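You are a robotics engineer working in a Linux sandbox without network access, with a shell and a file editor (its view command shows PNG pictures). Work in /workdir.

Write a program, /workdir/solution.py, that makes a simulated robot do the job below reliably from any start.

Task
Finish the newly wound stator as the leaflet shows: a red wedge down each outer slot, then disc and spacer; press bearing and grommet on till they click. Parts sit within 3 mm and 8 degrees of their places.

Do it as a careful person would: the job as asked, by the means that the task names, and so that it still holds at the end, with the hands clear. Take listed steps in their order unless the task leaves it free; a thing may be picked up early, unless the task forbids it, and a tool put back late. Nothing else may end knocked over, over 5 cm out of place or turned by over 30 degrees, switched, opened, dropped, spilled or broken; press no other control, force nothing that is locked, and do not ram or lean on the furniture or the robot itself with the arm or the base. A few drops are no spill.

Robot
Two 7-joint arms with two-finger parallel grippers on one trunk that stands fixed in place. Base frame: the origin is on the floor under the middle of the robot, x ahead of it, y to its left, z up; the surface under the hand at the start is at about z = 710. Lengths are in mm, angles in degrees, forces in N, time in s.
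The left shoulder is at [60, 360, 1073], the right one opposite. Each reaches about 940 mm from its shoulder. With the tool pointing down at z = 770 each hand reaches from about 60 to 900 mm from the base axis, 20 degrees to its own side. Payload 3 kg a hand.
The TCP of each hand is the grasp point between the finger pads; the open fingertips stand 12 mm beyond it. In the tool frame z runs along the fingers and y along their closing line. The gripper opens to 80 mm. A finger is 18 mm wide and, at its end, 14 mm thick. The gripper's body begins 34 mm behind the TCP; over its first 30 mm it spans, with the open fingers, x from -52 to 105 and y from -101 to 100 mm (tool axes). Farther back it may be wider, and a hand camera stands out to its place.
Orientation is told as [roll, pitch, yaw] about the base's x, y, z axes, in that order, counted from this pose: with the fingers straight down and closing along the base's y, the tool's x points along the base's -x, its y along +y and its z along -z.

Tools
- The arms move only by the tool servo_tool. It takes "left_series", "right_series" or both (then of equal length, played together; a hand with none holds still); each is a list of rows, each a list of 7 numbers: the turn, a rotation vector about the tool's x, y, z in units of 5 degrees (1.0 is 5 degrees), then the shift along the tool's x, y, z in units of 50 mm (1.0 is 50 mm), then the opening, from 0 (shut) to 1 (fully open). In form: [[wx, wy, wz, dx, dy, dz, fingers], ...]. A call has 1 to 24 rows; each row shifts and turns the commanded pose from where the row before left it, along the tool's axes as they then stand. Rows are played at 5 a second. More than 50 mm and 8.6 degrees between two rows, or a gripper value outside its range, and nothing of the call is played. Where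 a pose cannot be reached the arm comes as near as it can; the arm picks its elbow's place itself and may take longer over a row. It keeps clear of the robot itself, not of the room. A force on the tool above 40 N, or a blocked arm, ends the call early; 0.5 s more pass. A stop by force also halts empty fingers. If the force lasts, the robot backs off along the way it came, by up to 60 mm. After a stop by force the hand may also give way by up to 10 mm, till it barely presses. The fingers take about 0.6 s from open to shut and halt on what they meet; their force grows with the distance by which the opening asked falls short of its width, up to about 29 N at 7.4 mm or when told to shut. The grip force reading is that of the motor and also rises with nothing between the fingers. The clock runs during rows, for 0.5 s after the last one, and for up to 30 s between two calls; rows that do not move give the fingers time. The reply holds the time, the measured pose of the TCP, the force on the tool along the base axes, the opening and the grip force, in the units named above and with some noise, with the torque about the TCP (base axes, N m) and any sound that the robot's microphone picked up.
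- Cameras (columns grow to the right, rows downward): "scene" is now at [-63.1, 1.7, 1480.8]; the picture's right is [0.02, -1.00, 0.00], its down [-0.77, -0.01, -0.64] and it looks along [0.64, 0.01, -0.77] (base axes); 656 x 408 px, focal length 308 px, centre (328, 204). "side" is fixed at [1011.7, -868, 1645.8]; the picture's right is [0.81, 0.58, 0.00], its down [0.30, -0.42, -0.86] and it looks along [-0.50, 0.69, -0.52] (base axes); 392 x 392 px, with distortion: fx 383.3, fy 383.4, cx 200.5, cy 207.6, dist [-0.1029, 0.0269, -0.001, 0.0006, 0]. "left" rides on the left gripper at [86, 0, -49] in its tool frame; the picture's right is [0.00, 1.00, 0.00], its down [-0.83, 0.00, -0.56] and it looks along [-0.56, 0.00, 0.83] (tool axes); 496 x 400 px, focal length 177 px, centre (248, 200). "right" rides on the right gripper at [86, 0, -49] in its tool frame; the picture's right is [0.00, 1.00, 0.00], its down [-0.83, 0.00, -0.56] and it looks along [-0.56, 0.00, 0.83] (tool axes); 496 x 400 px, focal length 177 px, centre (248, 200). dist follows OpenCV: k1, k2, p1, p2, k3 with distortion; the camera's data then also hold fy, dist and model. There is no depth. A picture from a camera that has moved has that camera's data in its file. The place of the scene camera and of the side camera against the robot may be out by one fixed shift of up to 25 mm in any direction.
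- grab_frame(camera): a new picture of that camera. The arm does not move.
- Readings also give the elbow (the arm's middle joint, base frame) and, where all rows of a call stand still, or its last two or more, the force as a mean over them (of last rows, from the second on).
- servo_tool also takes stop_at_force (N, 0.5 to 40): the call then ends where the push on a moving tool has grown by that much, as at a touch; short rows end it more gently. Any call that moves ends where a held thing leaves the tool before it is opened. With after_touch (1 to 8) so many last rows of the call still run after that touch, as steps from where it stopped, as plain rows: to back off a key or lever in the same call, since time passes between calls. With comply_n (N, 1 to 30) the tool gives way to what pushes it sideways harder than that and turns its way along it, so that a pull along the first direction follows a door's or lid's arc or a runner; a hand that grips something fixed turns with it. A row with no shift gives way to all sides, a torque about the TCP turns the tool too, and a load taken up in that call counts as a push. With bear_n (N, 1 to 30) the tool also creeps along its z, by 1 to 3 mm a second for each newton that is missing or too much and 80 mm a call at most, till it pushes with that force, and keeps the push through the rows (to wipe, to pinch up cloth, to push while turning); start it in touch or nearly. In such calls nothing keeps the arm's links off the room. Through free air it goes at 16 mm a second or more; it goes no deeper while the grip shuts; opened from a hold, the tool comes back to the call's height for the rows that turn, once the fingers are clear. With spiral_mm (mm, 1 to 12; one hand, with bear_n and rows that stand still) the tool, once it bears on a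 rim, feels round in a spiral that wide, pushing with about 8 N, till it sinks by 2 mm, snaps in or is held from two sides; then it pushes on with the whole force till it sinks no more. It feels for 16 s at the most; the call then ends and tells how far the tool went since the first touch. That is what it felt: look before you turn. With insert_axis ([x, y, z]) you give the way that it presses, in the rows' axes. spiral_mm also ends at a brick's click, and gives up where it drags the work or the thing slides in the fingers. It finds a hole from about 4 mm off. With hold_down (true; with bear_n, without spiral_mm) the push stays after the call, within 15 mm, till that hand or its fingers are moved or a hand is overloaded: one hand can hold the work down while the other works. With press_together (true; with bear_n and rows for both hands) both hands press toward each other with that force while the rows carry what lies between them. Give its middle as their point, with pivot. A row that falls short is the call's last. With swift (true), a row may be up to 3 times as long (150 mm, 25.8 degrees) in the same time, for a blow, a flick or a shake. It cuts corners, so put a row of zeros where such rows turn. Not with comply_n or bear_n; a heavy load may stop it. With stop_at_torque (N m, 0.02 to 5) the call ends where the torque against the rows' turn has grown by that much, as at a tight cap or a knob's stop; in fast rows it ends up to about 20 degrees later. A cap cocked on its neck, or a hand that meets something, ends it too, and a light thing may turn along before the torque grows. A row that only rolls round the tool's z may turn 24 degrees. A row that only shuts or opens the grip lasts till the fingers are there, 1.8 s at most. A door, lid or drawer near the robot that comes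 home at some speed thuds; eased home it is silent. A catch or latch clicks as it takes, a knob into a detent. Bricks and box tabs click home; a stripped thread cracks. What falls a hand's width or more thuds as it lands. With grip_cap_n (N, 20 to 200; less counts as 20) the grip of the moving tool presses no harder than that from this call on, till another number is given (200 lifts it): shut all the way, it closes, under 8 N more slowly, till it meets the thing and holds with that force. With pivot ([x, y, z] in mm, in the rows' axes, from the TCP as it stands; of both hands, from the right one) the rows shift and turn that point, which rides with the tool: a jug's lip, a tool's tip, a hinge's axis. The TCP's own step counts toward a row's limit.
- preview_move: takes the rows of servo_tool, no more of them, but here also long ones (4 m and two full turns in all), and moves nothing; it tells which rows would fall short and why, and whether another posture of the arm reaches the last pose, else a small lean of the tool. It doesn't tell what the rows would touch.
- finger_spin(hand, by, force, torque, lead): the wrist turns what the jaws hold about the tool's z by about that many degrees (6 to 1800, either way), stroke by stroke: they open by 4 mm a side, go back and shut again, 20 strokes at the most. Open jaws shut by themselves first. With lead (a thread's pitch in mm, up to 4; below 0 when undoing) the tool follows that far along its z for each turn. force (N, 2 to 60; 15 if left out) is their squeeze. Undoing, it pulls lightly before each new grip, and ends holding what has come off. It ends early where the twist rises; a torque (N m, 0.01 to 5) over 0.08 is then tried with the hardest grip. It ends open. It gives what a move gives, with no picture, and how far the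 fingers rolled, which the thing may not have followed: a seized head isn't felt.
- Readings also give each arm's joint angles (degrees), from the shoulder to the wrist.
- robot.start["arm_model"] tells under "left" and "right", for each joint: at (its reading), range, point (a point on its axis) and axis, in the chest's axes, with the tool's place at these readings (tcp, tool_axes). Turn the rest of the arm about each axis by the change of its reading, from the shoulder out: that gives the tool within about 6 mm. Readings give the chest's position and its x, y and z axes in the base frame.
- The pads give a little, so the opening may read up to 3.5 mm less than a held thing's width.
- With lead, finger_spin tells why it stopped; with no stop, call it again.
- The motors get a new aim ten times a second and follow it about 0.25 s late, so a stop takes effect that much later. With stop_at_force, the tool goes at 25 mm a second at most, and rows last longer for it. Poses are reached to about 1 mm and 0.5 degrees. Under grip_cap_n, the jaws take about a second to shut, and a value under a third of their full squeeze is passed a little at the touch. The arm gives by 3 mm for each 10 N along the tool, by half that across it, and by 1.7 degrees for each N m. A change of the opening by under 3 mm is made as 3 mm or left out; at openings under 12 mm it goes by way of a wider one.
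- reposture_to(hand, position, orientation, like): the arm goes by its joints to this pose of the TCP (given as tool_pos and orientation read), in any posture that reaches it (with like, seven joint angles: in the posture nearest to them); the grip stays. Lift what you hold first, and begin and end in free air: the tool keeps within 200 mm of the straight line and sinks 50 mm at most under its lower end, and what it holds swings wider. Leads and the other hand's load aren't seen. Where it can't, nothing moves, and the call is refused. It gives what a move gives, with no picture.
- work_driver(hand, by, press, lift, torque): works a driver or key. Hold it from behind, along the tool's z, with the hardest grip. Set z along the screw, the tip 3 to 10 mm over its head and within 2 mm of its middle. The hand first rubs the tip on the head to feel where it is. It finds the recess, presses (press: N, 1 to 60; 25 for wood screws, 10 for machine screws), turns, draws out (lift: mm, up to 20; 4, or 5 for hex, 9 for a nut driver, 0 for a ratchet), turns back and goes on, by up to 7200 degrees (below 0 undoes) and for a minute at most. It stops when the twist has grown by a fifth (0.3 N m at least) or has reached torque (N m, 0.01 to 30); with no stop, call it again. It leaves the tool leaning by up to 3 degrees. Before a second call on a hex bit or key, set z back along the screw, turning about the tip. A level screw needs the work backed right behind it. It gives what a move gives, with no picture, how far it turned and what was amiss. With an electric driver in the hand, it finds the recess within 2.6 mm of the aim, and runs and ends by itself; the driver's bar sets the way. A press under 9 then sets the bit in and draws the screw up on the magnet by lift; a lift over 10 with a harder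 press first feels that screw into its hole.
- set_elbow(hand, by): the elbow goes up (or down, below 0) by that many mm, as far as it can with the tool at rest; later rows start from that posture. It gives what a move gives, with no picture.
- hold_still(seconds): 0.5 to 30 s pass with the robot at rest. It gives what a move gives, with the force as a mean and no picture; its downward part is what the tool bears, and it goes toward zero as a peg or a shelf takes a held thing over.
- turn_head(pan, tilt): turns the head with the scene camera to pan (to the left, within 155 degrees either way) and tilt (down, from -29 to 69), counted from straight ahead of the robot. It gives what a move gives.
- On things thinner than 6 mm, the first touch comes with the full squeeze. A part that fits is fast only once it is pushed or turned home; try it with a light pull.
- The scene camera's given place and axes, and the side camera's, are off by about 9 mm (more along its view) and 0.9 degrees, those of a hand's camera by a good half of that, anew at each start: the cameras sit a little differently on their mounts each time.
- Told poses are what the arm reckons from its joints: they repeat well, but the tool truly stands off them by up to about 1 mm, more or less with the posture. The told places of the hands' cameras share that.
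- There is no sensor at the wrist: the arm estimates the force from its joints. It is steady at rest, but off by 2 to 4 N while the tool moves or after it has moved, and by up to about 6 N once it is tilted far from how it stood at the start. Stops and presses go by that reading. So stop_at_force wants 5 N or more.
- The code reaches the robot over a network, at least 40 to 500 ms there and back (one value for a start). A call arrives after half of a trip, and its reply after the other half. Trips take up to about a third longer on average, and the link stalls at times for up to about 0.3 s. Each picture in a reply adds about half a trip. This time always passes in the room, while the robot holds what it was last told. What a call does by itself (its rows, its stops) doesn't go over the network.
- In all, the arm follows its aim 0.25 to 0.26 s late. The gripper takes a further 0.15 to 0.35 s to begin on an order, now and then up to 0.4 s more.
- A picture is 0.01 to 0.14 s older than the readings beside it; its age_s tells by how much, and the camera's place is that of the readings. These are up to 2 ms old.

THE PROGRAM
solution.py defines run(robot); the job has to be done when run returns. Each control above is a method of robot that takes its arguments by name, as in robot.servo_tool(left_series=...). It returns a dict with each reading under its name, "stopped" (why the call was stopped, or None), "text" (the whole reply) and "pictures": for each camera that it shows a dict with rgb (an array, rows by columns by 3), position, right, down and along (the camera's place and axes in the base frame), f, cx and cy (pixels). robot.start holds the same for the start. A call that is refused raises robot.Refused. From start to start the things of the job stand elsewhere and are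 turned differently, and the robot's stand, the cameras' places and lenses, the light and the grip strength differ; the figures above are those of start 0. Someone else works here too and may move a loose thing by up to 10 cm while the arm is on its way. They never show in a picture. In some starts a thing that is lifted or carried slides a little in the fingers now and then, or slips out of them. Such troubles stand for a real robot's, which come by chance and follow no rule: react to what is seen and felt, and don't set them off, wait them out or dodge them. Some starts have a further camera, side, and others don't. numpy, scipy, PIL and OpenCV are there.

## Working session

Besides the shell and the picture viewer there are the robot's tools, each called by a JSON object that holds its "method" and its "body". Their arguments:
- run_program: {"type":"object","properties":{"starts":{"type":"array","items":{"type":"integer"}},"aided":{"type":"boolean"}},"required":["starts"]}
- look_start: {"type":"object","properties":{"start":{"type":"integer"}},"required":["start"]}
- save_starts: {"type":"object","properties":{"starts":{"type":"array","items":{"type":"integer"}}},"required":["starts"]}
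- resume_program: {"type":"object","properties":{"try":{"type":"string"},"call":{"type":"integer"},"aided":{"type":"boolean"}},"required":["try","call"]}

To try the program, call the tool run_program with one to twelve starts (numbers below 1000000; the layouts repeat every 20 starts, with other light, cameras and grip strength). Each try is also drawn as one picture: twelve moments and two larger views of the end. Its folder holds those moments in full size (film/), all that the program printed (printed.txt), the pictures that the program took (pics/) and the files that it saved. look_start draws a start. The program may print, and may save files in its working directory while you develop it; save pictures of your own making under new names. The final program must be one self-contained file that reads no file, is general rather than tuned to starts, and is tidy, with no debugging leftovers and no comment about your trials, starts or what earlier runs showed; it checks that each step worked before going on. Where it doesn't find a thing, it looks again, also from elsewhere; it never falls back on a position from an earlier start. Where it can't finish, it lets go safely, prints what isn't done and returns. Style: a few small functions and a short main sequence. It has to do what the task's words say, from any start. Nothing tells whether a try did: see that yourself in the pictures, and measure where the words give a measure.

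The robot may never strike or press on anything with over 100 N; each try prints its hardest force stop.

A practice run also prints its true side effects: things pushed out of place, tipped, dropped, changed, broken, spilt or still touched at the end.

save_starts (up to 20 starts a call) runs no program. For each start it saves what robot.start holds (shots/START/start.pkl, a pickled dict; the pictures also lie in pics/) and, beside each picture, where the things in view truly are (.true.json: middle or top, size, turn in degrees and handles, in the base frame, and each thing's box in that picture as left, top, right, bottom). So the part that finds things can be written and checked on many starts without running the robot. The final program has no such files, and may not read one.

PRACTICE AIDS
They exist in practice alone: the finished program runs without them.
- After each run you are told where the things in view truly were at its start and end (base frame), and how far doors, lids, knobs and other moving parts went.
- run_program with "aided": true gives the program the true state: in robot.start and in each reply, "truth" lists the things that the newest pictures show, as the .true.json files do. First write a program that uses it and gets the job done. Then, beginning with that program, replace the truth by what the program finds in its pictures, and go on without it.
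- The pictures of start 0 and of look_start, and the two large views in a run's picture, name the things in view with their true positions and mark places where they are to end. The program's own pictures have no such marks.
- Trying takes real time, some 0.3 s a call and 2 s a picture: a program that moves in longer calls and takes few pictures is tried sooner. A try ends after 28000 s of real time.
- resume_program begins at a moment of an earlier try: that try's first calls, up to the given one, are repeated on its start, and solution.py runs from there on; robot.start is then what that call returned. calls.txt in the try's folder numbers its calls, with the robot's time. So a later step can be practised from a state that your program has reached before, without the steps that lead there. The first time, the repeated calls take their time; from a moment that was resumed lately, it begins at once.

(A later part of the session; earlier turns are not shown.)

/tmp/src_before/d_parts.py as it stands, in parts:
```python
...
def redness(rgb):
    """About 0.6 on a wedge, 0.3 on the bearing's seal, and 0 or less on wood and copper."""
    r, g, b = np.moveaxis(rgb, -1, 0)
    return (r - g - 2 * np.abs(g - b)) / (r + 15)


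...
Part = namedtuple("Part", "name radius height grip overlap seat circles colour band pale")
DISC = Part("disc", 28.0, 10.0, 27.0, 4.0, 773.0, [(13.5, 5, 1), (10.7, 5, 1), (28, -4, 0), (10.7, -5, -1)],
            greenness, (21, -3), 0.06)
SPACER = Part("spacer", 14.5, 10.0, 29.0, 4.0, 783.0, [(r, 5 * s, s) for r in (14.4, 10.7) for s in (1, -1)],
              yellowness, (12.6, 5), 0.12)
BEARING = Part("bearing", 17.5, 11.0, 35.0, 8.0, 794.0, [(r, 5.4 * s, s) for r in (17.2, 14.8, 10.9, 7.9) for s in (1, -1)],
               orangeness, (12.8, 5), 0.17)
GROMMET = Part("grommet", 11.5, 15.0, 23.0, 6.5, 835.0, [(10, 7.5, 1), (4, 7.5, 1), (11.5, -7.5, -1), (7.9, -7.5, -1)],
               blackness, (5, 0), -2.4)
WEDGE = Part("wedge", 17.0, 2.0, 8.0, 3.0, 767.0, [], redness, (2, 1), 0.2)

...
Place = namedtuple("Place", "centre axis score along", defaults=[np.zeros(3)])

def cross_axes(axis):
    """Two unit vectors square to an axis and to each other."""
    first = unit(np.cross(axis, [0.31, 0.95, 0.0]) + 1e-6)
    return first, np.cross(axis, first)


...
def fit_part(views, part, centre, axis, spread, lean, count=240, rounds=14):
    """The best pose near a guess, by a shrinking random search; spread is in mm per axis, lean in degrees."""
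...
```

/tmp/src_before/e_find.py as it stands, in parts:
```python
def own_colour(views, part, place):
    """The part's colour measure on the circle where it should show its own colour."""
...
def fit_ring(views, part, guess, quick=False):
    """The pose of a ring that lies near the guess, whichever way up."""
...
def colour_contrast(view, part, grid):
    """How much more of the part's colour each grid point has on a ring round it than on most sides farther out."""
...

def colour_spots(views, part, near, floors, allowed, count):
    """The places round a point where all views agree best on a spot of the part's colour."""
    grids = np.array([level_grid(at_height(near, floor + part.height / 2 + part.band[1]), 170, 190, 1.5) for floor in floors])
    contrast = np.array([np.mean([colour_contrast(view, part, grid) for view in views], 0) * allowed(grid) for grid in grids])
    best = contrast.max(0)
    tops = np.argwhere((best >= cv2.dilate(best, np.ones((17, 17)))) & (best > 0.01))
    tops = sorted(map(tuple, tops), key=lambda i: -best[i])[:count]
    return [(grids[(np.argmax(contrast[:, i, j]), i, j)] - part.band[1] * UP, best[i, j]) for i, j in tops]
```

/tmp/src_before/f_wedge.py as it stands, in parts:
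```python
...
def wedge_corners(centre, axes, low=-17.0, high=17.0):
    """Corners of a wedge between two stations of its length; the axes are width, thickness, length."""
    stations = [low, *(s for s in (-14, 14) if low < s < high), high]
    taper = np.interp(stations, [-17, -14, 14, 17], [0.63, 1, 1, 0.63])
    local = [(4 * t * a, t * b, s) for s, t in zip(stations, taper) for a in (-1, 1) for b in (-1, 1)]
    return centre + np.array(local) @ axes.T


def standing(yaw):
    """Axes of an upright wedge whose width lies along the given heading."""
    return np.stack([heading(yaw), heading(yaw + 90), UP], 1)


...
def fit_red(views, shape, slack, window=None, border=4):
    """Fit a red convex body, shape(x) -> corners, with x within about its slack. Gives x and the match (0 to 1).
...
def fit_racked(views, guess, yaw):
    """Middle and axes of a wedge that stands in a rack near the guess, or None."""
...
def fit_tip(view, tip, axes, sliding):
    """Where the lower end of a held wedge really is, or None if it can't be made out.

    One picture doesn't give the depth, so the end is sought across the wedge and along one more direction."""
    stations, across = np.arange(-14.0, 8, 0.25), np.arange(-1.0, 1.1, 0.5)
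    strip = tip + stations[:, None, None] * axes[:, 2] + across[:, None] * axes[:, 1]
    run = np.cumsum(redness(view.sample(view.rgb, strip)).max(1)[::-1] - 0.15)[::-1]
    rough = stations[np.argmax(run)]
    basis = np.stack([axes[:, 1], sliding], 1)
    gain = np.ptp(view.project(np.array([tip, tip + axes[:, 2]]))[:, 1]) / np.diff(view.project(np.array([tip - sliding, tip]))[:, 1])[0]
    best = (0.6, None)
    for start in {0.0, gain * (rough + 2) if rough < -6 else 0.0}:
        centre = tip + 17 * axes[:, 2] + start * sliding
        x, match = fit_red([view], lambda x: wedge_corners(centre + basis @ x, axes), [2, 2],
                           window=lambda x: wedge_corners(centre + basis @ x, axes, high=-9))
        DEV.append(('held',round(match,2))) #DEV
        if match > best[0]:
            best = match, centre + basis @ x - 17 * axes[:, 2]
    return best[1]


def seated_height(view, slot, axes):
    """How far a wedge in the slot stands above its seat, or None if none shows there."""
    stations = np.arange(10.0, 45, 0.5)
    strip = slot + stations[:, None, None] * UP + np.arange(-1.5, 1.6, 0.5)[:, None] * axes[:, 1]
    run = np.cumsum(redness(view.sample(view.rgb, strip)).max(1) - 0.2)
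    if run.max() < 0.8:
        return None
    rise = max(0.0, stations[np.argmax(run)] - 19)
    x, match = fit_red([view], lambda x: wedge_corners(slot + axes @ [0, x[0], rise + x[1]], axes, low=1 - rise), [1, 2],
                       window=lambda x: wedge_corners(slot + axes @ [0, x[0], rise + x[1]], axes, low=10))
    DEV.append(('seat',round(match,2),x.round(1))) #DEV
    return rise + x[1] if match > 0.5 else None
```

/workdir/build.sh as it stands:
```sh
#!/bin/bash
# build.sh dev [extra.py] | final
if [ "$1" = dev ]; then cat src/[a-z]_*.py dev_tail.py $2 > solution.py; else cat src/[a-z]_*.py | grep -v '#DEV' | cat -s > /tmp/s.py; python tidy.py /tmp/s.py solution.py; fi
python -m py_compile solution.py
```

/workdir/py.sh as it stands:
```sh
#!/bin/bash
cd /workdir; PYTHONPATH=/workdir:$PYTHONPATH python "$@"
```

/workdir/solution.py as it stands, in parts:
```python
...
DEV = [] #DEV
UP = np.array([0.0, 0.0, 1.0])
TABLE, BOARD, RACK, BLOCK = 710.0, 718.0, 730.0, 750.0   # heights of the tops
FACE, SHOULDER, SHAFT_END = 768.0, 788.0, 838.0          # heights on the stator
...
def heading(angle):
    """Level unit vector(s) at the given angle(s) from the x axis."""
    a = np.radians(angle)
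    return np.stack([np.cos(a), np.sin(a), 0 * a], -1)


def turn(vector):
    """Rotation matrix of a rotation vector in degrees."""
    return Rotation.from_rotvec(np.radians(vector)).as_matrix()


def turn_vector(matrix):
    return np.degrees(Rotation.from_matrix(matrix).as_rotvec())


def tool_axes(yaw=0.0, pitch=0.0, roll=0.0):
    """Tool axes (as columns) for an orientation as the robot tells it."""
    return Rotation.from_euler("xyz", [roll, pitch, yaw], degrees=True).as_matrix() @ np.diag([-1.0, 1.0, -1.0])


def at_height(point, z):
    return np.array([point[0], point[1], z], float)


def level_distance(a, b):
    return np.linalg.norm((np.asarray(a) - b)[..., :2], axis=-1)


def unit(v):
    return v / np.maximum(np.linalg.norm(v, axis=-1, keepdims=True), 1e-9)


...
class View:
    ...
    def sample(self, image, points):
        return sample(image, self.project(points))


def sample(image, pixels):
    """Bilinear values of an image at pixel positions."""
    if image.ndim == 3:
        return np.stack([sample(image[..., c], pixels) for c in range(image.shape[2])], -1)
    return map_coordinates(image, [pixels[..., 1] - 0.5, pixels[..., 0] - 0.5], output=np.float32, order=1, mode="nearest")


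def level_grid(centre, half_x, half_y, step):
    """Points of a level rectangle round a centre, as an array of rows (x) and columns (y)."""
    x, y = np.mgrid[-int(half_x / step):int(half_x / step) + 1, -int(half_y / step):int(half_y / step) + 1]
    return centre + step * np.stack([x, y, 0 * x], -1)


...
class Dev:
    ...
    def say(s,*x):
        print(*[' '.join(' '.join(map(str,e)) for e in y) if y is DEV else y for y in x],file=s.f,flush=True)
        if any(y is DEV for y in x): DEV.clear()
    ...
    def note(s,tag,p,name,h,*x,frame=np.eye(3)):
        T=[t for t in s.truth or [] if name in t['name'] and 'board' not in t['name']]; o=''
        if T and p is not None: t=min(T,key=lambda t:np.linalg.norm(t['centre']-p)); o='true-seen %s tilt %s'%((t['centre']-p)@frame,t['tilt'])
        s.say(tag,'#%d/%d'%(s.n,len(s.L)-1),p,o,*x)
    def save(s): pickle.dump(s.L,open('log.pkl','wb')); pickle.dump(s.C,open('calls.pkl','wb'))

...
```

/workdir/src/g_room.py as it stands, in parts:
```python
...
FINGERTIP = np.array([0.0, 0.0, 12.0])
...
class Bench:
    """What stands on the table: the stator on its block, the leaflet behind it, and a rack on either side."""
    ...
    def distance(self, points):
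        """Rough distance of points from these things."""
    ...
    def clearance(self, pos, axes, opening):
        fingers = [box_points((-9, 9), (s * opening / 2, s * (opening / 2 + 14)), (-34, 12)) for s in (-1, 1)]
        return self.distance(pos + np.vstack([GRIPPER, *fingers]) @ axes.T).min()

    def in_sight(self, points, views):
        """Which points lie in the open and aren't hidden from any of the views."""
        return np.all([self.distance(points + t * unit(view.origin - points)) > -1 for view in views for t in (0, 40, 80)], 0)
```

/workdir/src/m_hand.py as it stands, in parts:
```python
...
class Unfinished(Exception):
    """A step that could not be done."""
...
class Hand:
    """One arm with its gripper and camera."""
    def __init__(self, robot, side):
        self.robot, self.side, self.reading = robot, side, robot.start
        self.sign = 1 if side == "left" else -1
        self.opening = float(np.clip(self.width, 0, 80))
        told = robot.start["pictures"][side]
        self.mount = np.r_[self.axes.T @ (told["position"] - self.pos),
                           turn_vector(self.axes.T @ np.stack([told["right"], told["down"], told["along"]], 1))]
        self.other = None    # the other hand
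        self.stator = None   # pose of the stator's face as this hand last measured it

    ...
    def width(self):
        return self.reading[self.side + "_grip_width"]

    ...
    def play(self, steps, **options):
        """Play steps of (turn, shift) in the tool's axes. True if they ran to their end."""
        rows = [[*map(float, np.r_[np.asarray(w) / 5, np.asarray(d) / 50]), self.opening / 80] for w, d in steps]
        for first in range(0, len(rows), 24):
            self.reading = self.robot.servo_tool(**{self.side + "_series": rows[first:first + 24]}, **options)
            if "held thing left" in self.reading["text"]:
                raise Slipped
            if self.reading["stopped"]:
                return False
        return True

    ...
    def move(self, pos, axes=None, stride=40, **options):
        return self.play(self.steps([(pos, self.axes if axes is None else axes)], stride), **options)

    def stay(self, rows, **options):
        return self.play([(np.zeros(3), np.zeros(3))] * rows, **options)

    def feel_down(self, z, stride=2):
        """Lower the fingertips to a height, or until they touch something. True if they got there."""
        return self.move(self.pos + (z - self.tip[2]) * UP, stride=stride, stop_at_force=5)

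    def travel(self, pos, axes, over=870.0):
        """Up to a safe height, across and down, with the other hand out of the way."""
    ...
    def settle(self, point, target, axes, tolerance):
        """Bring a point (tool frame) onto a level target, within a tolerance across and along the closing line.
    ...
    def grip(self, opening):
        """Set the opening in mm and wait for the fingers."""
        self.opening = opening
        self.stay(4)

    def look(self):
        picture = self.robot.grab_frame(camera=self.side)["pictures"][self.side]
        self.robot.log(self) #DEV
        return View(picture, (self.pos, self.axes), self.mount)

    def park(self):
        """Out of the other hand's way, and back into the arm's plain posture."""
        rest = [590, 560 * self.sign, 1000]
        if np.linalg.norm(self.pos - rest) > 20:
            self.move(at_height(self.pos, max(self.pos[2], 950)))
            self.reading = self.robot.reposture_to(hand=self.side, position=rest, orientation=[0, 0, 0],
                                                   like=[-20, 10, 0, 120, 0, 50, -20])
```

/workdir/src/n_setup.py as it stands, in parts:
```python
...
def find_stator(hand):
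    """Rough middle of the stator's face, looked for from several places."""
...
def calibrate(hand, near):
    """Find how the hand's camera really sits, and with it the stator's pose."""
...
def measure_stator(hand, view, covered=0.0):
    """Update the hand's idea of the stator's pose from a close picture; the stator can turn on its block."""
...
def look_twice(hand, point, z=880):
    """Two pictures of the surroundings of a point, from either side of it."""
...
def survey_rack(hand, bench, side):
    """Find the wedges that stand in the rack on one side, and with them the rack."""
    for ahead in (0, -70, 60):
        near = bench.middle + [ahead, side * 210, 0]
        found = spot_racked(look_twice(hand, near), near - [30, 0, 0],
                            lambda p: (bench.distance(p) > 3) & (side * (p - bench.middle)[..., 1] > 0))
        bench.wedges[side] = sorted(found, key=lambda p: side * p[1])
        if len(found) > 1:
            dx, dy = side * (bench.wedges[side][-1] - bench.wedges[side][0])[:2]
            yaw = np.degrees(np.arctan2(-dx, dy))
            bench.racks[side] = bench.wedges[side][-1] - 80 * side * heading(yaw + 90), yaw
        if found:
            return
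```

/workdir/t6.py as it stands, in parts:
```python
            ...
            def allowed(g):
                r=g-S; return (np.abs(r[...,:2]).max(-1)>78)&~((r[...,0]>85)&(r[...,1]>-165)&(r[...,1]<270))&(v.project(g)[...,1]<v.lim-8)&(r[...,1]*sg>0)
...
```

```bash
cd /workdir; python - <<'E'
s=open('src/e_find.py').read()
a=s.index('def colour_spots')
s=s[:a]+'''def colour_spots(views, part, near, allowed):
    """The places round a point where the views agree best on a spot of the part's colour."""
    floors = (TABLE, TABLE + 4, BOARD, BOARD + 8, RACK, BLOCK, FACE + 5)
    grids = np.array([level_grid(at_height(near, z + part.height / 2 + part.band[1]), 170, 190, 1.5) for z in floors])
    contrast = np.array([np.mean([colour_contrast(view, part, grid) for view in views], 0) * allowed(grid, z)
                         for grid, z in zip(grids, floors)])
    best = contrast.max(0)
    tops = np.argwhere((best >= cv2.dilate(best, np.ones((17, 17)))) & (best > 0.1))
    tops = sorted(map(tuple, tops), key=lambda i: -best[i])[:14]
    return [grids[np.argmax(contrast[:, i, j]), i, j] - part.band[1] * UP for i, j in tops]
'''
open('src/e_find.py','w').write(s)
s=open('src/d_parts.py').read()
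s=s.replace('WEDGE = Part("wedge", 17.0, 2.0, 8.0, 3.0,','WEDGE = Part("wedge", 17.0, 2.0, 8.0, 3.5,')
s=s.replace('''def cross_axes(axis):''','''def lies_level(place):
    return abs(place.axis[2]) > np.cos(np.radians(8))


def cross_axes(axis):''')
open('src/d_parts.py','w').write(s)
s=open('src/g_room.py').read()
a=s.index('    def in_sight')
s=s[:a]+'''    def may_lie(self, points, floor, views):
        """At which points a part could lie on a floor of this height and show in all views."""
        borne = np.abs(self.distance(points * [1, 1, 0] + (floor - 2) * UP)) < 2.5
        if floor == FACE + 5:
            borne = np.abs(level_distance(points, self.middle) - 40) < 22
        seen = [self.distance(points + t * unit(view.origin - points)) > -1 for view in views for t in (0, 40, 80)]
        return np.all(seen, 0) & (borne | (floor < RACK))
'''
open('src/g_room.py','w').write(s)
s=open('src/f_wedge.py').read()
a=s.index('def seated_height')
s=s[:a]+'''def fit_flat(views, guess):
    """The pose of a wedge that lies near the guess."""
    headings = np.arange(0.0, 180, 10)
    lines = guess + np.arange(-16.0, 17, 2)[:, None, None] * heading(headings)
    yaw = headings[np.argmax(sum(redness(view.sample(view.rgb, lines)).sum(0) for view in views))]

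    def pose(x):
        return guess + x[:3], np.stack([heading(yaw + 90), UP, heading(yaw)], 1) @ turn(x[3:])

    x, match = fit_red(views, lambda x: wedge_corners(*pose(x)), [6, 6, 4, 8, 15, 2], border=7)
    centre, axes = pose(x)
    return Place(centre, axes[:, 1], match - 0.4, axes[:, 2])


def height_in_slot(views, mouth, yaw):
    """How far the wedge in a slot stands above its seat, or None if the slot is empty."""
    centre, axes = at_height(mouth, WEDGE.seat), standing(yaw)
    x, match = fit_red(views, lambda x: wedge_corners(centre + x, axes, low=2 - min(x[2], 12)), [1, 1, 6],
                       window=lambda x: wedge_corners(centre + x, axes, low=10))
    DEV.append(('%.2f'%match,'%.1f,'%x[2])) #DEV
    return x[2] if match > 0.4 else None
'''
s=s.replace('''    return best[1]
''','''    return best[1]
''')
open('src/f_wedge.py','w').write(s)
E
cat > src/p_fetch.py <<'E'


# ---------------------------------------------------------------- fetching a loose part

SEARCH = ((0, 210), (60, 270), (-110, 170), (-100, 20), (-20, 390), (-190, 280), (-200, 60))   # ahead and outward of the stator


def fit_loose(views, part, guess, quick=False):
    return fit_flat(views, guess) if part is WEDGE else fit_ring(views, part, guess, quick)


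def search(hand, bench, part):
    """Yields places where the part may lie, each with the hand that saw it; looks farther and farther round."""
    for ahead, aside in SEARCH:
        for seeker in (hand, hand.other):
            near = bench.middle + [ahead, seeker.sign * aside, 0]
            views = look_twice(seeker, near)
            spots = colour_spots(views, part, near, lambda points, floor: bench.may_lie(points, floor, views))
            places = sorted((fit_loose(views, part, spot, quick=True) for spot in spots), key=lambda p: -p.score)
            hand.robot.say(' survey',part.name,*['%.2f%s'%(p.score,(p.centre-bench.middle).round()) for p in places[:4]]) #DEV
            yield from ((seeker, place.centre) for place in places[:3] if place.score > 0.12)


def grasp_point(part, place, axes):
    """Where the fingertips go. A flat wedge is taken by the end that lies toward the camera."""
    point = place.centre + 14 * place.along * np.sign(place.along @ axes[:, 0])
    return point + (part.height / 2 - part.overlap if lies_level(place) else -2.5) * UP


def best_grasp(hand, bench, part, place, blocked):
    """Tool axes with room for the hand and its closing line square to the part, unlike those that were blocked."""
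    def merit(yaw, pitch):
        axes = tool_axes(yaw, pitch)
        room = bench.clearance(grasp_point(part, place, axes) - axes @ FINGERTIP, axes, hand.opening)
        askew = abs(axes[:, 1] @ place.along) + (0 if lies_level(place) else abs(axes[:, 1] @ place.axis))
        repeats = sum(abs(axes[:, 1] @ other[:, 1]) > 0.85 for other in blocked)
        return min(room, 6) - 40 * askew - 10 * repeats - pitch / 4 - abs(yaw) / 150 + axes[:, 0] @ hand.axes[:, 0] / 2

    choices = [(-hand.sign * yaw, pitch) for yaw in range(-75, 101, 5) for pitch in (0, 15)]
    return tool_axes(*max(choices, key=lambda choice: merit(*choice)))


def inspect(hand, bench, part, guess, axes):
    """The pose of the part from two close pictures; the hand ends above it."""
    def roomy(pos):
        while bench.clearance(pos, axes, hand.opening) < 5:
            pos = pos + 10 * UP
        return pos

    above = guess - 55 * axes[:, 2]
    aside = max((above + 15 * UP + side * 50 * axes[:, 1] for side in (-1, 1)), key=lambda p: bench.clearance(p, axes, hand.opening))
    hand.travel(roomy(aside), axes)
    views = [hand.look()]
    hand.move(roomy(above), axes)
    place = fit_loose(views + [hand.look()], part, guess)
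    hand.robot.note(' inspect '+part.name,place.centre,part.name,hand,'score %.2f'%place.score,place.axis*10,hand.reading[hand.side+'_orientation']) #DEV
    return place


def pick(hand, bench, part, guess):
    """Look closely and take the part. Gives its pose in the tool's frame, or None."""
    place, blocked = Place(guess, UP, 0.0), []
    for _ in range(6):
        hand.opening = (2 * part.radius if part is DISC and place.axis[2] < 0.7 else part.grip) + 11
        axes = best_grasp(hand, bench, part, place, blocked)
        if not place.score or np.linalg.norm(turn_vector(axes.T @ hand.axes)) > 12:
            place = inspect(hand, bench, part, place.centre, axes)
            if place.score < 0.3:
                return None
            continue
        point = grasp_point(part, place, axes)
        hand.move(at_height(point, max(point[2] + 16, RACK + 6)) - axes @ FINGERTIP, axes, stride=15, stop_at_force=8)
        hand.settle(FINGERTIP, at_height(point, hand.tip[2]), axes, (0.6, 0.6))
        hand.feel_down(point[2])
        hand.robot.say(' down',hand.tip-point,'room %.0f'%bench.clearance(hand.pos,axes,hand.opening),DEV) #DEV
        if hand.tip[2] < point[2] + max(2.5, part.overlap - 3.5):
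            return close_on(hand, part, place)
        blocked.append(axes)
        hand.move(hand.pos + 40 * UP)
    return None


def close_on(hand, part, place):
    """Shut the fingers and lift. Gives the part's pose in the tool's frame, or None if it isn't between them."""
    opening = hand.opening
    hand.grip(0)
    axis = np.sign(place.axis[2]) * UP if lies_level(place) else place.axis
    held = Place(hand.axes.T @ (place.centre - hand.pos) * [1, 0, 1], unit(hand.axes.T @ axis * [1, 0, 1]), place.score)
    hand.robot.say(' grip',hand.width,held.centre) #DEV
    if hand.width < 0.2 * part.grip:
        hand.grip(opening)
        held = None
    hand.move(hand.pos + 24 * UP, stride=8)
    return held


def level_pitch(held):
    """The tool's pitch at which the held part lies as level as the table's nearness allows."""
    return max(range(-15, 41), key=lambda pitch: abs(tool_axes(0, pitch)[2] @ held.axis))


def hand_over(giver, bench, part, held):
    """Pass a ring that is upside down to the other hand, which meets it head on. Gives its pose in that hand."""
    taker, meeting = giver.other, np.array([550.0, 0.0, 1020.0])
    axes = tool_axes(90 * giver.sign, 90 + level_pitch(held))
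    giver.park()
    giver.travel(meeting - axes @ held.centre, axes)
    taken = FINGERTIP + [0, 0, part.height / 2 - part.overlap]
    axes, taker.opening = tool_axes(0, 0, -90 * taker.sign), part.grip + 14
    taker.move(meeting - axes @ (taken + [0, 0, 60]), axes)
    taker.move(meeting - axes @ (taken + [0, 0, 14]), axes)
    centre = giver.pos + giver.axes @ held.centre
    taker.settle(taken + [0, 0, 14], centre, axes, (0.6, 0.6))
    taker.move(centre - axes @ taken, axes, stride=3, stop_at_force=8)
    taker.grip(0)
    taker.look(); taker.robot.note(' handover',centre,part.name,taker,taker.pos+taker.axes@taken-centre,taker.width,giver.width,taker.reading[taker.side+'_force']) #DEV
    if taker.width < 0.4 * part.grip:
        taker.grip(part.grip + 14)
        taker.move(taker.pos - 80 * axes[:, 2])
        return giver, held
    giver.grip(2 * part.radius + 14)
    giver.move(giver.pos - 80 * giver.axes[:, 2], stride=15)
    return taker, Place(taken, -UP, held.score)


def lay_down(hand, bench, held):
    """Set the held part on the free table in front of the boards. Gives the place."""
    spot, axes = bench.middle + [-145, 150 * hand.sign, TABLE + 6], tool_axes(0, level_pitch(held))
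    hand.travel(spot + 30 * UP - axes @ held.centre, axes)
    hand.feel_down(TABLE - 2)
    hand.robot.say(' laid',hand.tip) #DEV
    hand.grip(min(hand.width + 24, 80))
    hand.move(hand.pos + 40 * UP, stride=15)
    return spot


def fetch(hand, bench, part):
    """Find the part and take it level and right side up. Gives the hand that holds it and its pose in that hand."""
    for hand, guess in search(hand, bench, part):
        for _ in range(4):
            held = pick(hand, bench, part, guess)
            if held is None:
                break
            upward = hand.axes[2] @ held.axis
            if upward > 0.995 and (part is not WEDGE or hand.width > 5):
                return hand, held
            if upward < -0.995:
                hand, held = hand_over(hand, bench, part, held)
            guess = lay_down(hand, bench, held)
    raise Unfinished(f"the {part.name} was not found, or could not be picked up")
E
cat > src/q_wedges.py <<'E'


# ---------------------------------------------------------------- wedges

SLOT_RADIUS = 62.0
SLOTS = (-15, -45, -75, 15, 45, 75, -165, -135, -105, 165, 135, 105)   # the far six, then the near six


def slot_pose(hand, angle):
    """Mouth of the slot at this angle of the stator, and the heading of its width."""
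    return hand.stator[:3] + SLOT_RADIUS * heading(angle + hand.stator[5]), angle + hand.stator[5] - 90 * np.sign(angle)


def draw_wedge(hand, guess, yaw, pitch):
    """Draw a wedge from the rack. Gives its lower end and its axes in the tool's frame, or None.

    The hand leans, so that it can hold the wedge deep and still pass the shaft."""
    axes, reach = tool_axes(yaw, pitch), 13.5 * UP + 7 * np.sign(pitch) * heading(yaw)
    outward = np.sign(guess[1] - hand.stator[1]) * heading(yaw + 90)
    hand.opening = 16
    hand.travel(guess + reach + 50 * UP + 60 * outward, axes)
    views = [hand.look()]
    hand.move(guess + reach + 35 * UP, axes)
    seen = fit_racked(views + [hand.look()], guess, yaw)
    if seen is None:
        return None
    wedge, lean = seen
    hand.settle(-axes.T @ reach, wedge + 10 * lean[:, 2] + 10 * UP, axes, (0.7, 0.4))
    if not hand.move(at_height(hand.pos, wedge[2] + reach[2]), axes, stride=5, stop_at_force=8):
        hand.move(hand.pos + 40 * UP)
        return None
    hand.grip(0)
    tip = hand.axes.T @ (wedge - 17 * lean[:, 2] - hand.pos) * [1, 0, 1]
    gripped = 0.5 < hand.width < 3.5
    hand.robot.note('take',wedge,'red wedge',hand,hand.width,DEV,np.array(hand.reading[hand.side+'_joint angles']).round()) #DEV
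    if not gripped:
        hand.grip(16)
    hand.move(hand.pos + 18 * UP, axes, stride=6)
    return (tip, axes.T @ standing(yaw)) if gripped else None


def get_wedge(hand, bench, angle):
    """A wedge for a slot: the next from the rack on its side, else one that lies about.

    Gives the hand that holds it, and its lower end and its axes in the tool's frame."""
    side, far = np.sign(angle), abs(angle) < 90
    own = hand if hand.sign == side else hand.other
    hand = own.other if far else own
    for _ in range(4):
        if not bench.wedges[side]:
            survey_rack(own, bench, side)
        if not bench.wedges[side]:
            break
        held = draw_wedge(hand, bench.wedges[side].pop(0), bench.racks[side][1], -30 if far else 30)
        if held:
            return hand, *held
        bench.wedges[side] = []
    for _ in range(3):
        hand, held = fetch(own, bench, WEDGE)
        if hand is own:
            length = np.cross(held.axis, [0, -1, 0])
            length *= np.sign(length[0])
            thickness = -side * np.cross(length, [0, 1, 0])
            hand.park()
            return hand, [held.centre[0], 0, 11] - 17 * length, np.stack([np.cross(thickness, length), thickness, length], 1)
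        lay_down(hand, bench, held, own.sign)
    raise Unfinished("a wedge could not be picked up")


def watch_tip(hand, view, tip, wedge_axes):
    """The lower end of a wedge that is held by its faces, as the picture shows it; it may have slid."""
    axes, expected = hand.axes @ wedge_axes, hand.pos + hand.axes @ tip
    from_above = wedge_axes[0, 2] > 0
    seen = fit_tip(view, expected, axes, axes[:, 0] if from_above else UP)
    if seen is None:
        return tip
    hand.robot.note('  slid %s'%(axes.T@(seen-expected)),seen+17*UP,'red wedge',hand,DEV,frame=axes) #DEV
    if abs(seen[2] - expected[2]) < 4:
        seen[2] = expected[2]
    return hand.axes.T @ (seen - hand.pos)


def set_wedge(hand, tip, wedge_axes, angle):
    """Guide the held wedge into a slot and let it slide home."""
    for outward, sideways in ((0, 0), (0, 0), (0.7, 0), (-0.7, 0), (0.4, 1.3), (0.4, -1.3), (1.4, 0), (-1.4, 0), (0.2, 2.5), (0.2, -2.5)):
        mouth, yaw = slot_pose(hand, angle)
        axes = standing(yaw) @ wedge_axes.T
        hand.travel(mouth + 25 * UP - axes @ tip, axes)
        if hand.width < 0.5:
            raise Slipped
        view = hand.look()
        measure_stator(hand, view)
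        if hand.width < 4:
            tip = watch_tip(hand, view, tip, wedge_axes)
        mouth, yaw = slot_pose(hand, angle)
        axes = standing(yaw) @ wedge_axes.T
        mouth += outward * unit(mouth - hand.stator[:3]) + sideways * heading(yaw)
        hand.move(mouth + 8 * UP - axes @ tip, axes, stride=20)
        hand.settle(tip, mouth + 8 * UP, axes, (0.4, 0.3))
        hand.move(at_height(hand.pos, mouth[2] + 22.5), axes, stride=1.5, stop_at_force=5)
        depth = mouth[2] - (hand.pos + hand.axes @ tip)[2]
        hand.robot.say('  slot',angle,'depth %.1f'%depth,standing(yaw).T@(hand.pos + hand.axes @ tip-mouth),hand.stator[[0,1,2,5]],DEV,np.array(hand.reading[hand.side+'_joint angles']).round()) #DEV
        if depth > 4:
            hand.grip(hand.width + 12)
            hand.move(hand.pos + 40 * UP, axes, stride=15)
            return
    raise Unfinished("a wedge does not go into its slot")


def push_wedge(hand, bench, angle):
    """Push a wedge that stands too high down its slot with the shut fingertips."""
    low = slot_pose(hand, angle)[0] + 28 * UP
    hand.opening = 0
    hand.travel(low + 35 * UP, max((tool_axes(yaw) for yaw in (0, -60, 60)), key=lambda axes: bench.clearance(low + 20 * UP, axes, 0)))
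    hand.feel_down(FACE + 15)
    hand.stay(8, bear_n=12)
    hand.move(hand.pos + 40 * UP)


def empty_slots(hand, bench):
    """Look at all slots, push home what stands too high, and give the slots that lack a wedge."""
    for _ in range(3):
        hand.opening = 60
        views = look_twice(hand, bench.middle + [10, 0, 0])
        measure_stator(hand, views[-1])
        heights = {angle: height_in_slot(views, *slot_pose(hand, angle)) for angle in SLOTS}
        hand.robot.say('slots',DEV) #DEV
        proud = [angle for angle, height in heights.items() if height is not None and height > 2.5]
        if not proud:
            break
        for angle in proud:
            push_wedge(hand, bench, angle)
    return [angle for angle, height in heights.items() if height is None]


def fit_wedges(hand, bench):
    empty = SLOTS
    for _ in range(8):
        try:
            for angle in [a for a in empty if (abs(a) < 90) == (abs(empty[0]) < 90)]:
                set_wedge(*get_wedge(hand, bench, angle), angle)
        except Slipped:
            hand.robot.say('SLIPPED') #DEV
            pass
        empty = empty_slots(hand, bench)
        if not empty:
            return
    raise Unfinished(f"{len(empty)} slots still lack a wedge")
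E
rm src/o_wedges.py
cat > src/r_rings.py <<'E'


# ---------------------------------------------------------------- rings on the shaft

LOWEST_TIP = SHAFT_END - 45   # fingertips round the shaft; any lower and the gripper's body would meet its end


def thread_ring(hand, part, held):
    """Guide the held ring onto the shaft, follow it down as far as the hand can and let go."""
    axes = tool_axes(0, level_pitch(held))
    hand.travel(at_height(hand.stator, SHAFT_END + 20) - axes @ held.centre, axes)
    if hand.width < 5:
        raise Slipped
    if part is GROMMET:
        hand.grip(19)   # a light hold keeps it round
    view = hand.look()
    measure_stator(hand, view, covered=30)
    expected = hand.pos + hand.axes @ held.centre
    seen = fit_part([view], part, expected, UP, [2, 0.5, 0.4], 4)
    hand.robot.note(' held %s'%(seen.centre-expected),seen.centre,part.name,hand,'score %.2f'%seen.score,seen.axis*57,hand.width,hand.stator,DEV) #DEV
    centre = seen.centre - part.height / 2 * seen.axis if seen.score > 0.3 else expected - part.height / 2 * UP
    bottom = hand.axes.T @ (centre - hand.pos) * [1, 0, 1]
    hand.move(at_height(hand.stator, SHAFT_END + 3) - axes @ bottom, axes, stride=20)
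    if part in (DISC, SPACER):
        hand.feel_down(LOWEST_TIP + 5, stride=4)
    hand.settle(bottom, at_height(hand.stator, (hand.pos + hand.axes @ bottom)[2]), axes, (0.3, 0.3))
    hand.feel_down({BEARING.name: LOWEST_TIP + 7, GROMMET.name: SHAFT_END + 0.5}.get(part.name, LOWEST_TIP))
    hand.look(); hand.robot.note(' lowered',hand.pos+hand.axes@held.centre,part.name,hand,hand.pos+hand.axes@bottom-at_height(hand.stator,0),hand.width,DEV) #DEV
    if (hand.pos + hand.axes @ bottom)[2] > SHAFT_END - 3:
        hand.stay(2, bear_n=8, spiral_mm=4, insert_axis=list(-hand.axes[2]))
        hand.look(); hand.robot.note(' spiral',hand.pos+hand.axes@held.centre,part.name,hand,hand.pos+hand.axes@bottom-at_height(hand.stator,0),hand.width,DEV) #DEV
    hand.grip(part.grip + 12)
    hand.move(at_height(hand.pos, 870), stride=15)


def recentre(hand, part, yaw, z):
    """Pinch a ring that hangs on the shaft and let go again; that sets it straight along the closing line."""
    hand.opening = part.grip + 14
    hand.travel(at_height(hand.stator, 870), tool_axes(yaw))
    hand.feel_down(z + 8, stride=4)
    hand.settle(FINGERTIP, at_height(hand.stator, hand.tip[2]), tool_axes(yaw), (0.6, 0.25))
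    hand.feel_down(z)
    hand.grip(0)
    hand.robot.say(' recentre',yaw,hand.tip,hand.width) #DEV
    hand.grip(part.grip + 14)
    hand.move(at_height(hand.pos, 870), stride=15)


def seat_loose_ring(hand, part):
    """See to it that the disc or spacer has slid down over the shaft's shoulder. False if it isn't on the shaft."""
    for attempt in range(7):
        hand.opening = 60
        views = look_twice(hand, hand.stator[:3], 870)
        places = [fit_part(views, part, at_height(hand.stator, z), UP, [1, 1, 2], lean)
                  for z, lean in ((part.seat, 2), (SHOULDER + 3, 10), (SHAFT_END + 3, 10))]
        place = max(places, key=lambda p: p.score)
        hand.robot.note(' seat',place.centre,part.name,hand,['%.2f'%p.score for p in places],'%.2f'%own_colour(views, part, place)) #DEV
        if place.score < 0.15 or own_colour(views, part, place) < part.pale:
            return False
        if place.centre[2] < part.seat + 3:
            return True
        recentre(hand, part, 0 if attempt % 2 else -90 * hand.sign, max(LOWEST_TIP, place.centre[2] - 1))
    raise Unfinished(f"the {part.name} does not slide down")


def press_ring(hand, part):
    """Press the bearing or grommet on until it clicks. False if it isn't on the shaft."""
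    top = part.seat + part.height / 2
    for attempt in range(5):
        axes = tool_axes(-90 * hand.sign if attempt % 2 else 0)
        hand.opening = 18.5 if part is BEARING else 0
        hand.travel(at_height(hand.stator, 870), axes)
        hand.settle(FINGERTIP, at_height(hand.stator, hand.tip[2]), axes, (0.6, 0.5))
        hand.feel_down(top - 5, stride=3)
        height = hand.tip[2]
        hand.robot.say(' press touch',hand.tip-at_height(hand.stator,top)) #DEV
        for force in (14, 22, 30) if top - 2.5 < height < top + 4 else ():
            if not hand.clicked:
                hand.stay(10, bear_n=force)
                hand.robot.say('  bear',force,hand.tip-at_height(hand.stator,top),hand.reading[hand.side+'_force']) #DEV
        hand.move(at_height(hand.pos, 870), stride=10)
        if hand.clicked or height < top - 2.5:
            return hand.clicked
        if height > top + 4:
            recentre(hand, part, 0 if attempt % 2 else -90 * hand.sign, height - 7)
    raise Unfinished(f"the {part.name} did not click")


def fit_ring_on(hand, bench, part):
    hand.clicked = hand.other.clicked = False
    for _ in range(5):
        try:
            hand, held = fetch(hand, bench, part)
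            thread_ring(hand, part, held)
        except Slipped:
            hand.robot.say('SLIPPED') #DEV
            pass
        if (seat_loose_ring if part in (DISC, SPACER) else press_ring)(hand, part):
            return
    raise Unfinished(f"the {part.name} did not stay on the shaft")
E
cat > src/z_main.py <<'E'


# ---------------------------------------------------------------- the job

def run(robot):
    robot=Dev(robot) #DEV
    left, right = Hand(robot, "left"), Hand(robot, "right")
    left.other, right.other = right, left
    try:
        right.park()
        bench = Bench(find_stator(right))
        for hand in (right, left):
            calibrate(hand, bench.middle)
            bench.middle = at_height(hand.stator, 0)
            survey_rack(hand, bench, hand.sign)
            DEV.clear() #DEV
        if WEDGES: #DEV
         fit_wedges(left, bench)
        for hand, part in ((left, DISC), (left, SPACER), (right, BEARING), (right, GROMMET)):
            fit_ring_on(hand, bench, part)
        right.park(); left.park()
    except Exception as e:
        import traceback; robot.say(traceback.format_exc())
    finally:
        robot.save() #DEV
E
python - <<'E'
s=open('src/m_hand.py').read()
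s=s.replace('''        self.stator = None   # pose''','''        self.clicked = False
        self.stator = None   # pose''')
s=s.replace('''            if "held thing left" in''','''            self.clicked |= any(line.startswith("heard") and ("snap" in line or "click" in line)
                                for line in self.reading["text"].splitlines())
            if "held thing left" in''')
open('src/m_hand.py','w').write(s)
s=open('src/p_fetch.py').read()
s=s.replace('''def lay_down(hand, bench, held):
    """Set the held part on the free table in front of the boards. Gives the place."""
    spot, axes = bench.middle + [-145, 150 * hand.sign, TABLE + 6]''','''def lay_down(hand, bench, held, side):
    """Set the held part on the free table in front of a board. Gives the place."""
    spot, axes = bench.middle + [-145, 150 * side, TABLE + 6]''')
s=s.replace("guess = lay_down(hand, bench, held)","guess = lay_down(hand, bench, held, hand.sign)")
open('src/p_fetch.py','w').write(s)
s=open('src/n_setup.py').read()
s=s.replace("near = bench.middle + [ahead, side * 210, 0]","near = bench.middle + [ahead, side * 210, 0]")
open('src/n_setup.py','w').write(s)
E
echo "WEDGES=False" > exp/nowedge.py; echo "WEDGES=True" > exp/all.py; ./build.sh dev exp/nowedge.py; python -m pyflakes solution.py 2>&1 | head; ./py.sh -c "
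from dv import *
print(tool_axes(-90,90).round(1),tool_axes(-90,105).round(2))"
```

```text
python3.13: No module named pyflakes
[[ 0.  1. -0.]
 [ 0.  0.  1.]
 [ 1.  0. -0.]] [[ 0.    1.   -0.  ]
 [-0.26  0.    0.97]
 [ 0.97  0.    0.26]]
```

```bash
cd /workdir; python - <<'E'
s=open('src/p_fetch.py').read()
s=s.replace("(part is not WEDGE or hand.width > 5):","(part is not WEDGE or hand.width > 5 and level_pitch(held) == 0):")
open('src/p_fetch.py','w').write(s)
s=open('src/q_wedges.py').read()
a=s.index("            length = np.cross(held.axis"); b=s.index("        lay_down(hand, bench, held, own.sign)")
s=s[:a]+'''            hand.park()
            return hand, np.array([held.centre[0] - 17, 0, 11]), np.array([[0, 0, 1], [-side, 0, 0], [0, -side, 0]])
'''+s[b:]
open('src/q_wedges.py','w').write(s)
s=open('src/m_hand.py').read()
s=s.replace('''                raise Slipped
''','''                self.grip(self.width + 8)
                raise Slipped
''')
open('src/m_hand.py','w').write(s)
E
./build.sh dev exp/nowedge.py; ./py.sh -c "
from dv import *
for side in (1,-1):
    W=np.array([[0, 0, 1], [-side, 0, 0], [0, -side, 0]]); print(np.linalg.det(W), np.abs(standing(105*side-90*side)@W.T-tool_axes(105*side,90)).max())"
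```

```text
1.0 1.6653345369377348e-16
1.0 1.6653345369377348e-16
```

{"method": "run_program", "body": {"starts": [1,6,4], "aided": true}}

```text
start 1: the program ran to its end; ended at 456 s after 306 calls; force stops 1, the hardest at 40 N; side effects: none; picture: runs/019_start1/film.png
truly, at the start (base frame, mm): long red wedge middle [456.0, -18.0, 735.0], turned -92.0 degrees; long red wedge middle [455.0, -50.0, 735.0], turned -92.0 degrees; long red wedge middle [454.0, -82.0, 735.0], turned -92.0 degrees; long red wedge middle [452.0, -114.0, 735.0], turned -92.0 degrees; long red wedge middle [451.0, -146.0, 735.0], turned -92.0 degrees; long red wedge middle [463.0, 220.0, 735.0], turned -90.0 degrees; long red wedge middle [450.0, -178.0, 735.0], turned -92.0 degrees; green insulating disc middle [547.0, 345.0, 731.0], turned -90.0 degrees; brass spacer middle [541.0, 226.0, 723.0], turned -179.0 degrees; orange sealed bearing middle [511.0, -209.0, 721.0], turned 121.0 degrees; black grommet middle [597.0, -90.0, 721.0], turned -69.0 degrees; wedge and disc board middle [515.0, 300.0, 720.0], turned -90.0 degrees; newly wound stator middle [515.0, 100.0, 781.0], turned -90.0 degrees; wedge and bearing board middle [505.0, -100.0, 720.0], turned -92.0 degrees; wedging block middle [515.0, 100.0, 730.0], turned -90.0 degrees; stator leaflet middle [706.0, 152.0, 844.0], turned -90.0 degrees
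truly, at the end (base frame, mm): long red wedge middle [463.0, 284.0, 735.0], turned -90.0 degrees; long red wedge middle [463.0, 252.0, 735.0], turned -90.0 degrees; long red wedge middle [463.0, 220.0, 735.0], turned -90.0 degrees; green insulating disc middle [515.0, 100.0, 773.0], turned -87.0 degrees; brass spacer middle [515.0, 100.0, 783.0], turned 148.0 degrees; orange sealed bearing middle [515.0, 100.0, 794.0], turned 25.0 degrees; black grommet middle [515.0, 100.0, 835.0], turned -78.0 degrees; copper wire middle [631.0, 583.0, 718.0]; wedge and disc board middle [515.0, 300.0, 720.0], turned -90.0 degrees
truly, parts that move: red side cutters handle turns from 0 (shut) to 38 (open) degrees: -0 at the start, -0 to -0 on the way, -0 at the end

start 6: the program ran to its end; ended at 476 s after 259 calls; force stops 0; side effects: wedge bearing on the floor; picture: runs/019_start6/film.png
truly, at the start (base frame, mm): long red wedge middle [513.0, -170.0, 735.0], turned -90.0 degrees; long red wedge middle [513.0, 166.0, 735.0], turned -90.0 degrees; long red wedge middle [513.0, 134.0, 735.0], turned -90.0 degrees; long red wedge middle [513.0, 102.0, 735.0], turned -90.0 degrees; long red wedge middle [513.0, 70.0, 735.0], turned -90.0 degrees; green insulating disc middle [597.0, 195.0, 731.0], turned -90.0 degrees; brass spacer middle [563.0, 97.0, 723.0], turned 82.0 degrees; orange sealed bearing middle [569.0, -217.0, 723.0], turned -131.0 degrees; black grommet middle [680.0, -257.0, 717.0], turned 45.0 degrees; wedge and bearing board middle [565.0, -250.0, 720.0], turned -90.0 degrees; newly wound stator middle [565.0, -50.0, 781.0], turned -90.0 degrees; wedging block middle [565.0, -50.0, 730.0], turned -90.0 degrees; stator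 leaflet middle [756.0, 2.0, 844.0], turned -90.0 degrees; wedge and disc board middle [565.0, 150.0, 720.0], turned -90.0 degrees; copper wire middle [680.0, 433.0, 718.0]
truly, at the end (base frame, mm): long red wedge middle [513.0, -170.0, 735.0], turned -90.0 degrees; long red wedge middle [513.0, -202.0, 735.0], turned -90.0 degrees; long red wedge middle [513.0, -234.0, 735.0], turned -90.0 degrees; long red wedge middle [513.0, -266.0, 735.0], turned -90.0 degrees; long red wedge middle [513.0, -298.0, 735.0], turned -90.0 degrees; long red wedge middle [513.0, -330.0, 735.0], turned -90.0 degrees; green insulating disc middle [566.0, -50.0, 773.0], turned -90.0 degrees; brass spacer middle [565.0, -50.0, 783.0], turned 41.0 degrees; orange sealed bearing middle [304.0, -285.0, 5.0], turned -42.0 degrees; black grommet middle [680.0, -257.0, 717.0], turned 45.0 degrees; newly wound stator middle [565.0, -50.0, 781.0], turned -90.0 degrees; wedging block middle [565.0, -50.0, 730.0], turned -90.0 degrees; wedge and bearing board middle [565.0, -250.0, 720.0], turned -90.0 degrees; stator leaflet middle [756.0, 2.0, 844.0], turned -90.0 degrees; wedge and disc board middle [565.0, 150.0, 720.0], turned -90.0 degrees
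truly, parts that move: red side cutters handle turns from 0 (shut) to 38 (open) degrees: -0 at the start, -0 to -0 on the way, -0 at the end

start 4: the program ran to its end; ended at 473 s after 271 calls; force stops 0; side effects: none; picture: runs/019_start4/film.png
truly, at the start (base frame, mm): long red wedge middle [463.0, 152.0, 735.0], turned -90.0 degrees; long red wedge middle [463.0, 120.0, 735.0], turned -90.0 degrees; green insulating disc middle [547.0, 245.0, 731.0], turned -90.0 degrees; brass spacer middle [500.0, 106.0, 723.0], turned 25.0 degrees; orange sealed bearing middle [524.0, -199.0, 723.0], turned 122.0 degrees; black grommet middle [546.0, -121.0, 725.0], turned 148.0 degrees; wedge and bearing board middle [509.0, -216.0, 720.0], turned -90.0 degrees; stator leaflet middle [706.0, 52.0, 844.0], turned -90.0 degrees; newly wound stator middle [515.0, 0.0, 781.0], turned -90.0 degrees; wedging block middle [515.0, 0.0, 730.0], turned -90.0 degrees; wedge and disc board middle [515.0, 200.0, 720.0], turned -90.0 degrees; copper wire middle [630.0, 483.0, 718.0]
truly, at the end (base frame, mm): long red wedge middle [456.0, -137.0, 735.0], turned -90.0 degrees; long red wedge middle [457.0, -169.0, 735.0], turned -90.0 degrees; long red wedge middle [463.0, 184.0, 735.0], turned -90.0 degrees; long red wedge middle [463.0, 152.0, 735.0], turned -90.0 degrees; long red wedge middle [457.0, -265.0, 735.0], turned -90.0 degrees; long red wedge middle [463.0, 120.0, 735.0], turned -90.0 degrees; long red wedge middle [457.0, -297.0, 735.0], turned -90.0 degrees; green insulating disc middle [515.0, 0.0, 773.0], turned -90.0 degrees; brass spacer middle [515.0, 0.0, 783.0], turned 71.0 degrees; orange sealed bearing middle [515.0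, -1.0, 794.0], turned 121.0 degrees; black grommet middle [515.0, -1.0, 835.0], turned 28.0 degrees; copper wire middle [630.0, 485.0, 718.0]
truly, parts that move: red side cutters handle turns from 0 (shut) to 38 (open) degrees: -0 at the start, -0 to -0 on the way, -0 at the end
```

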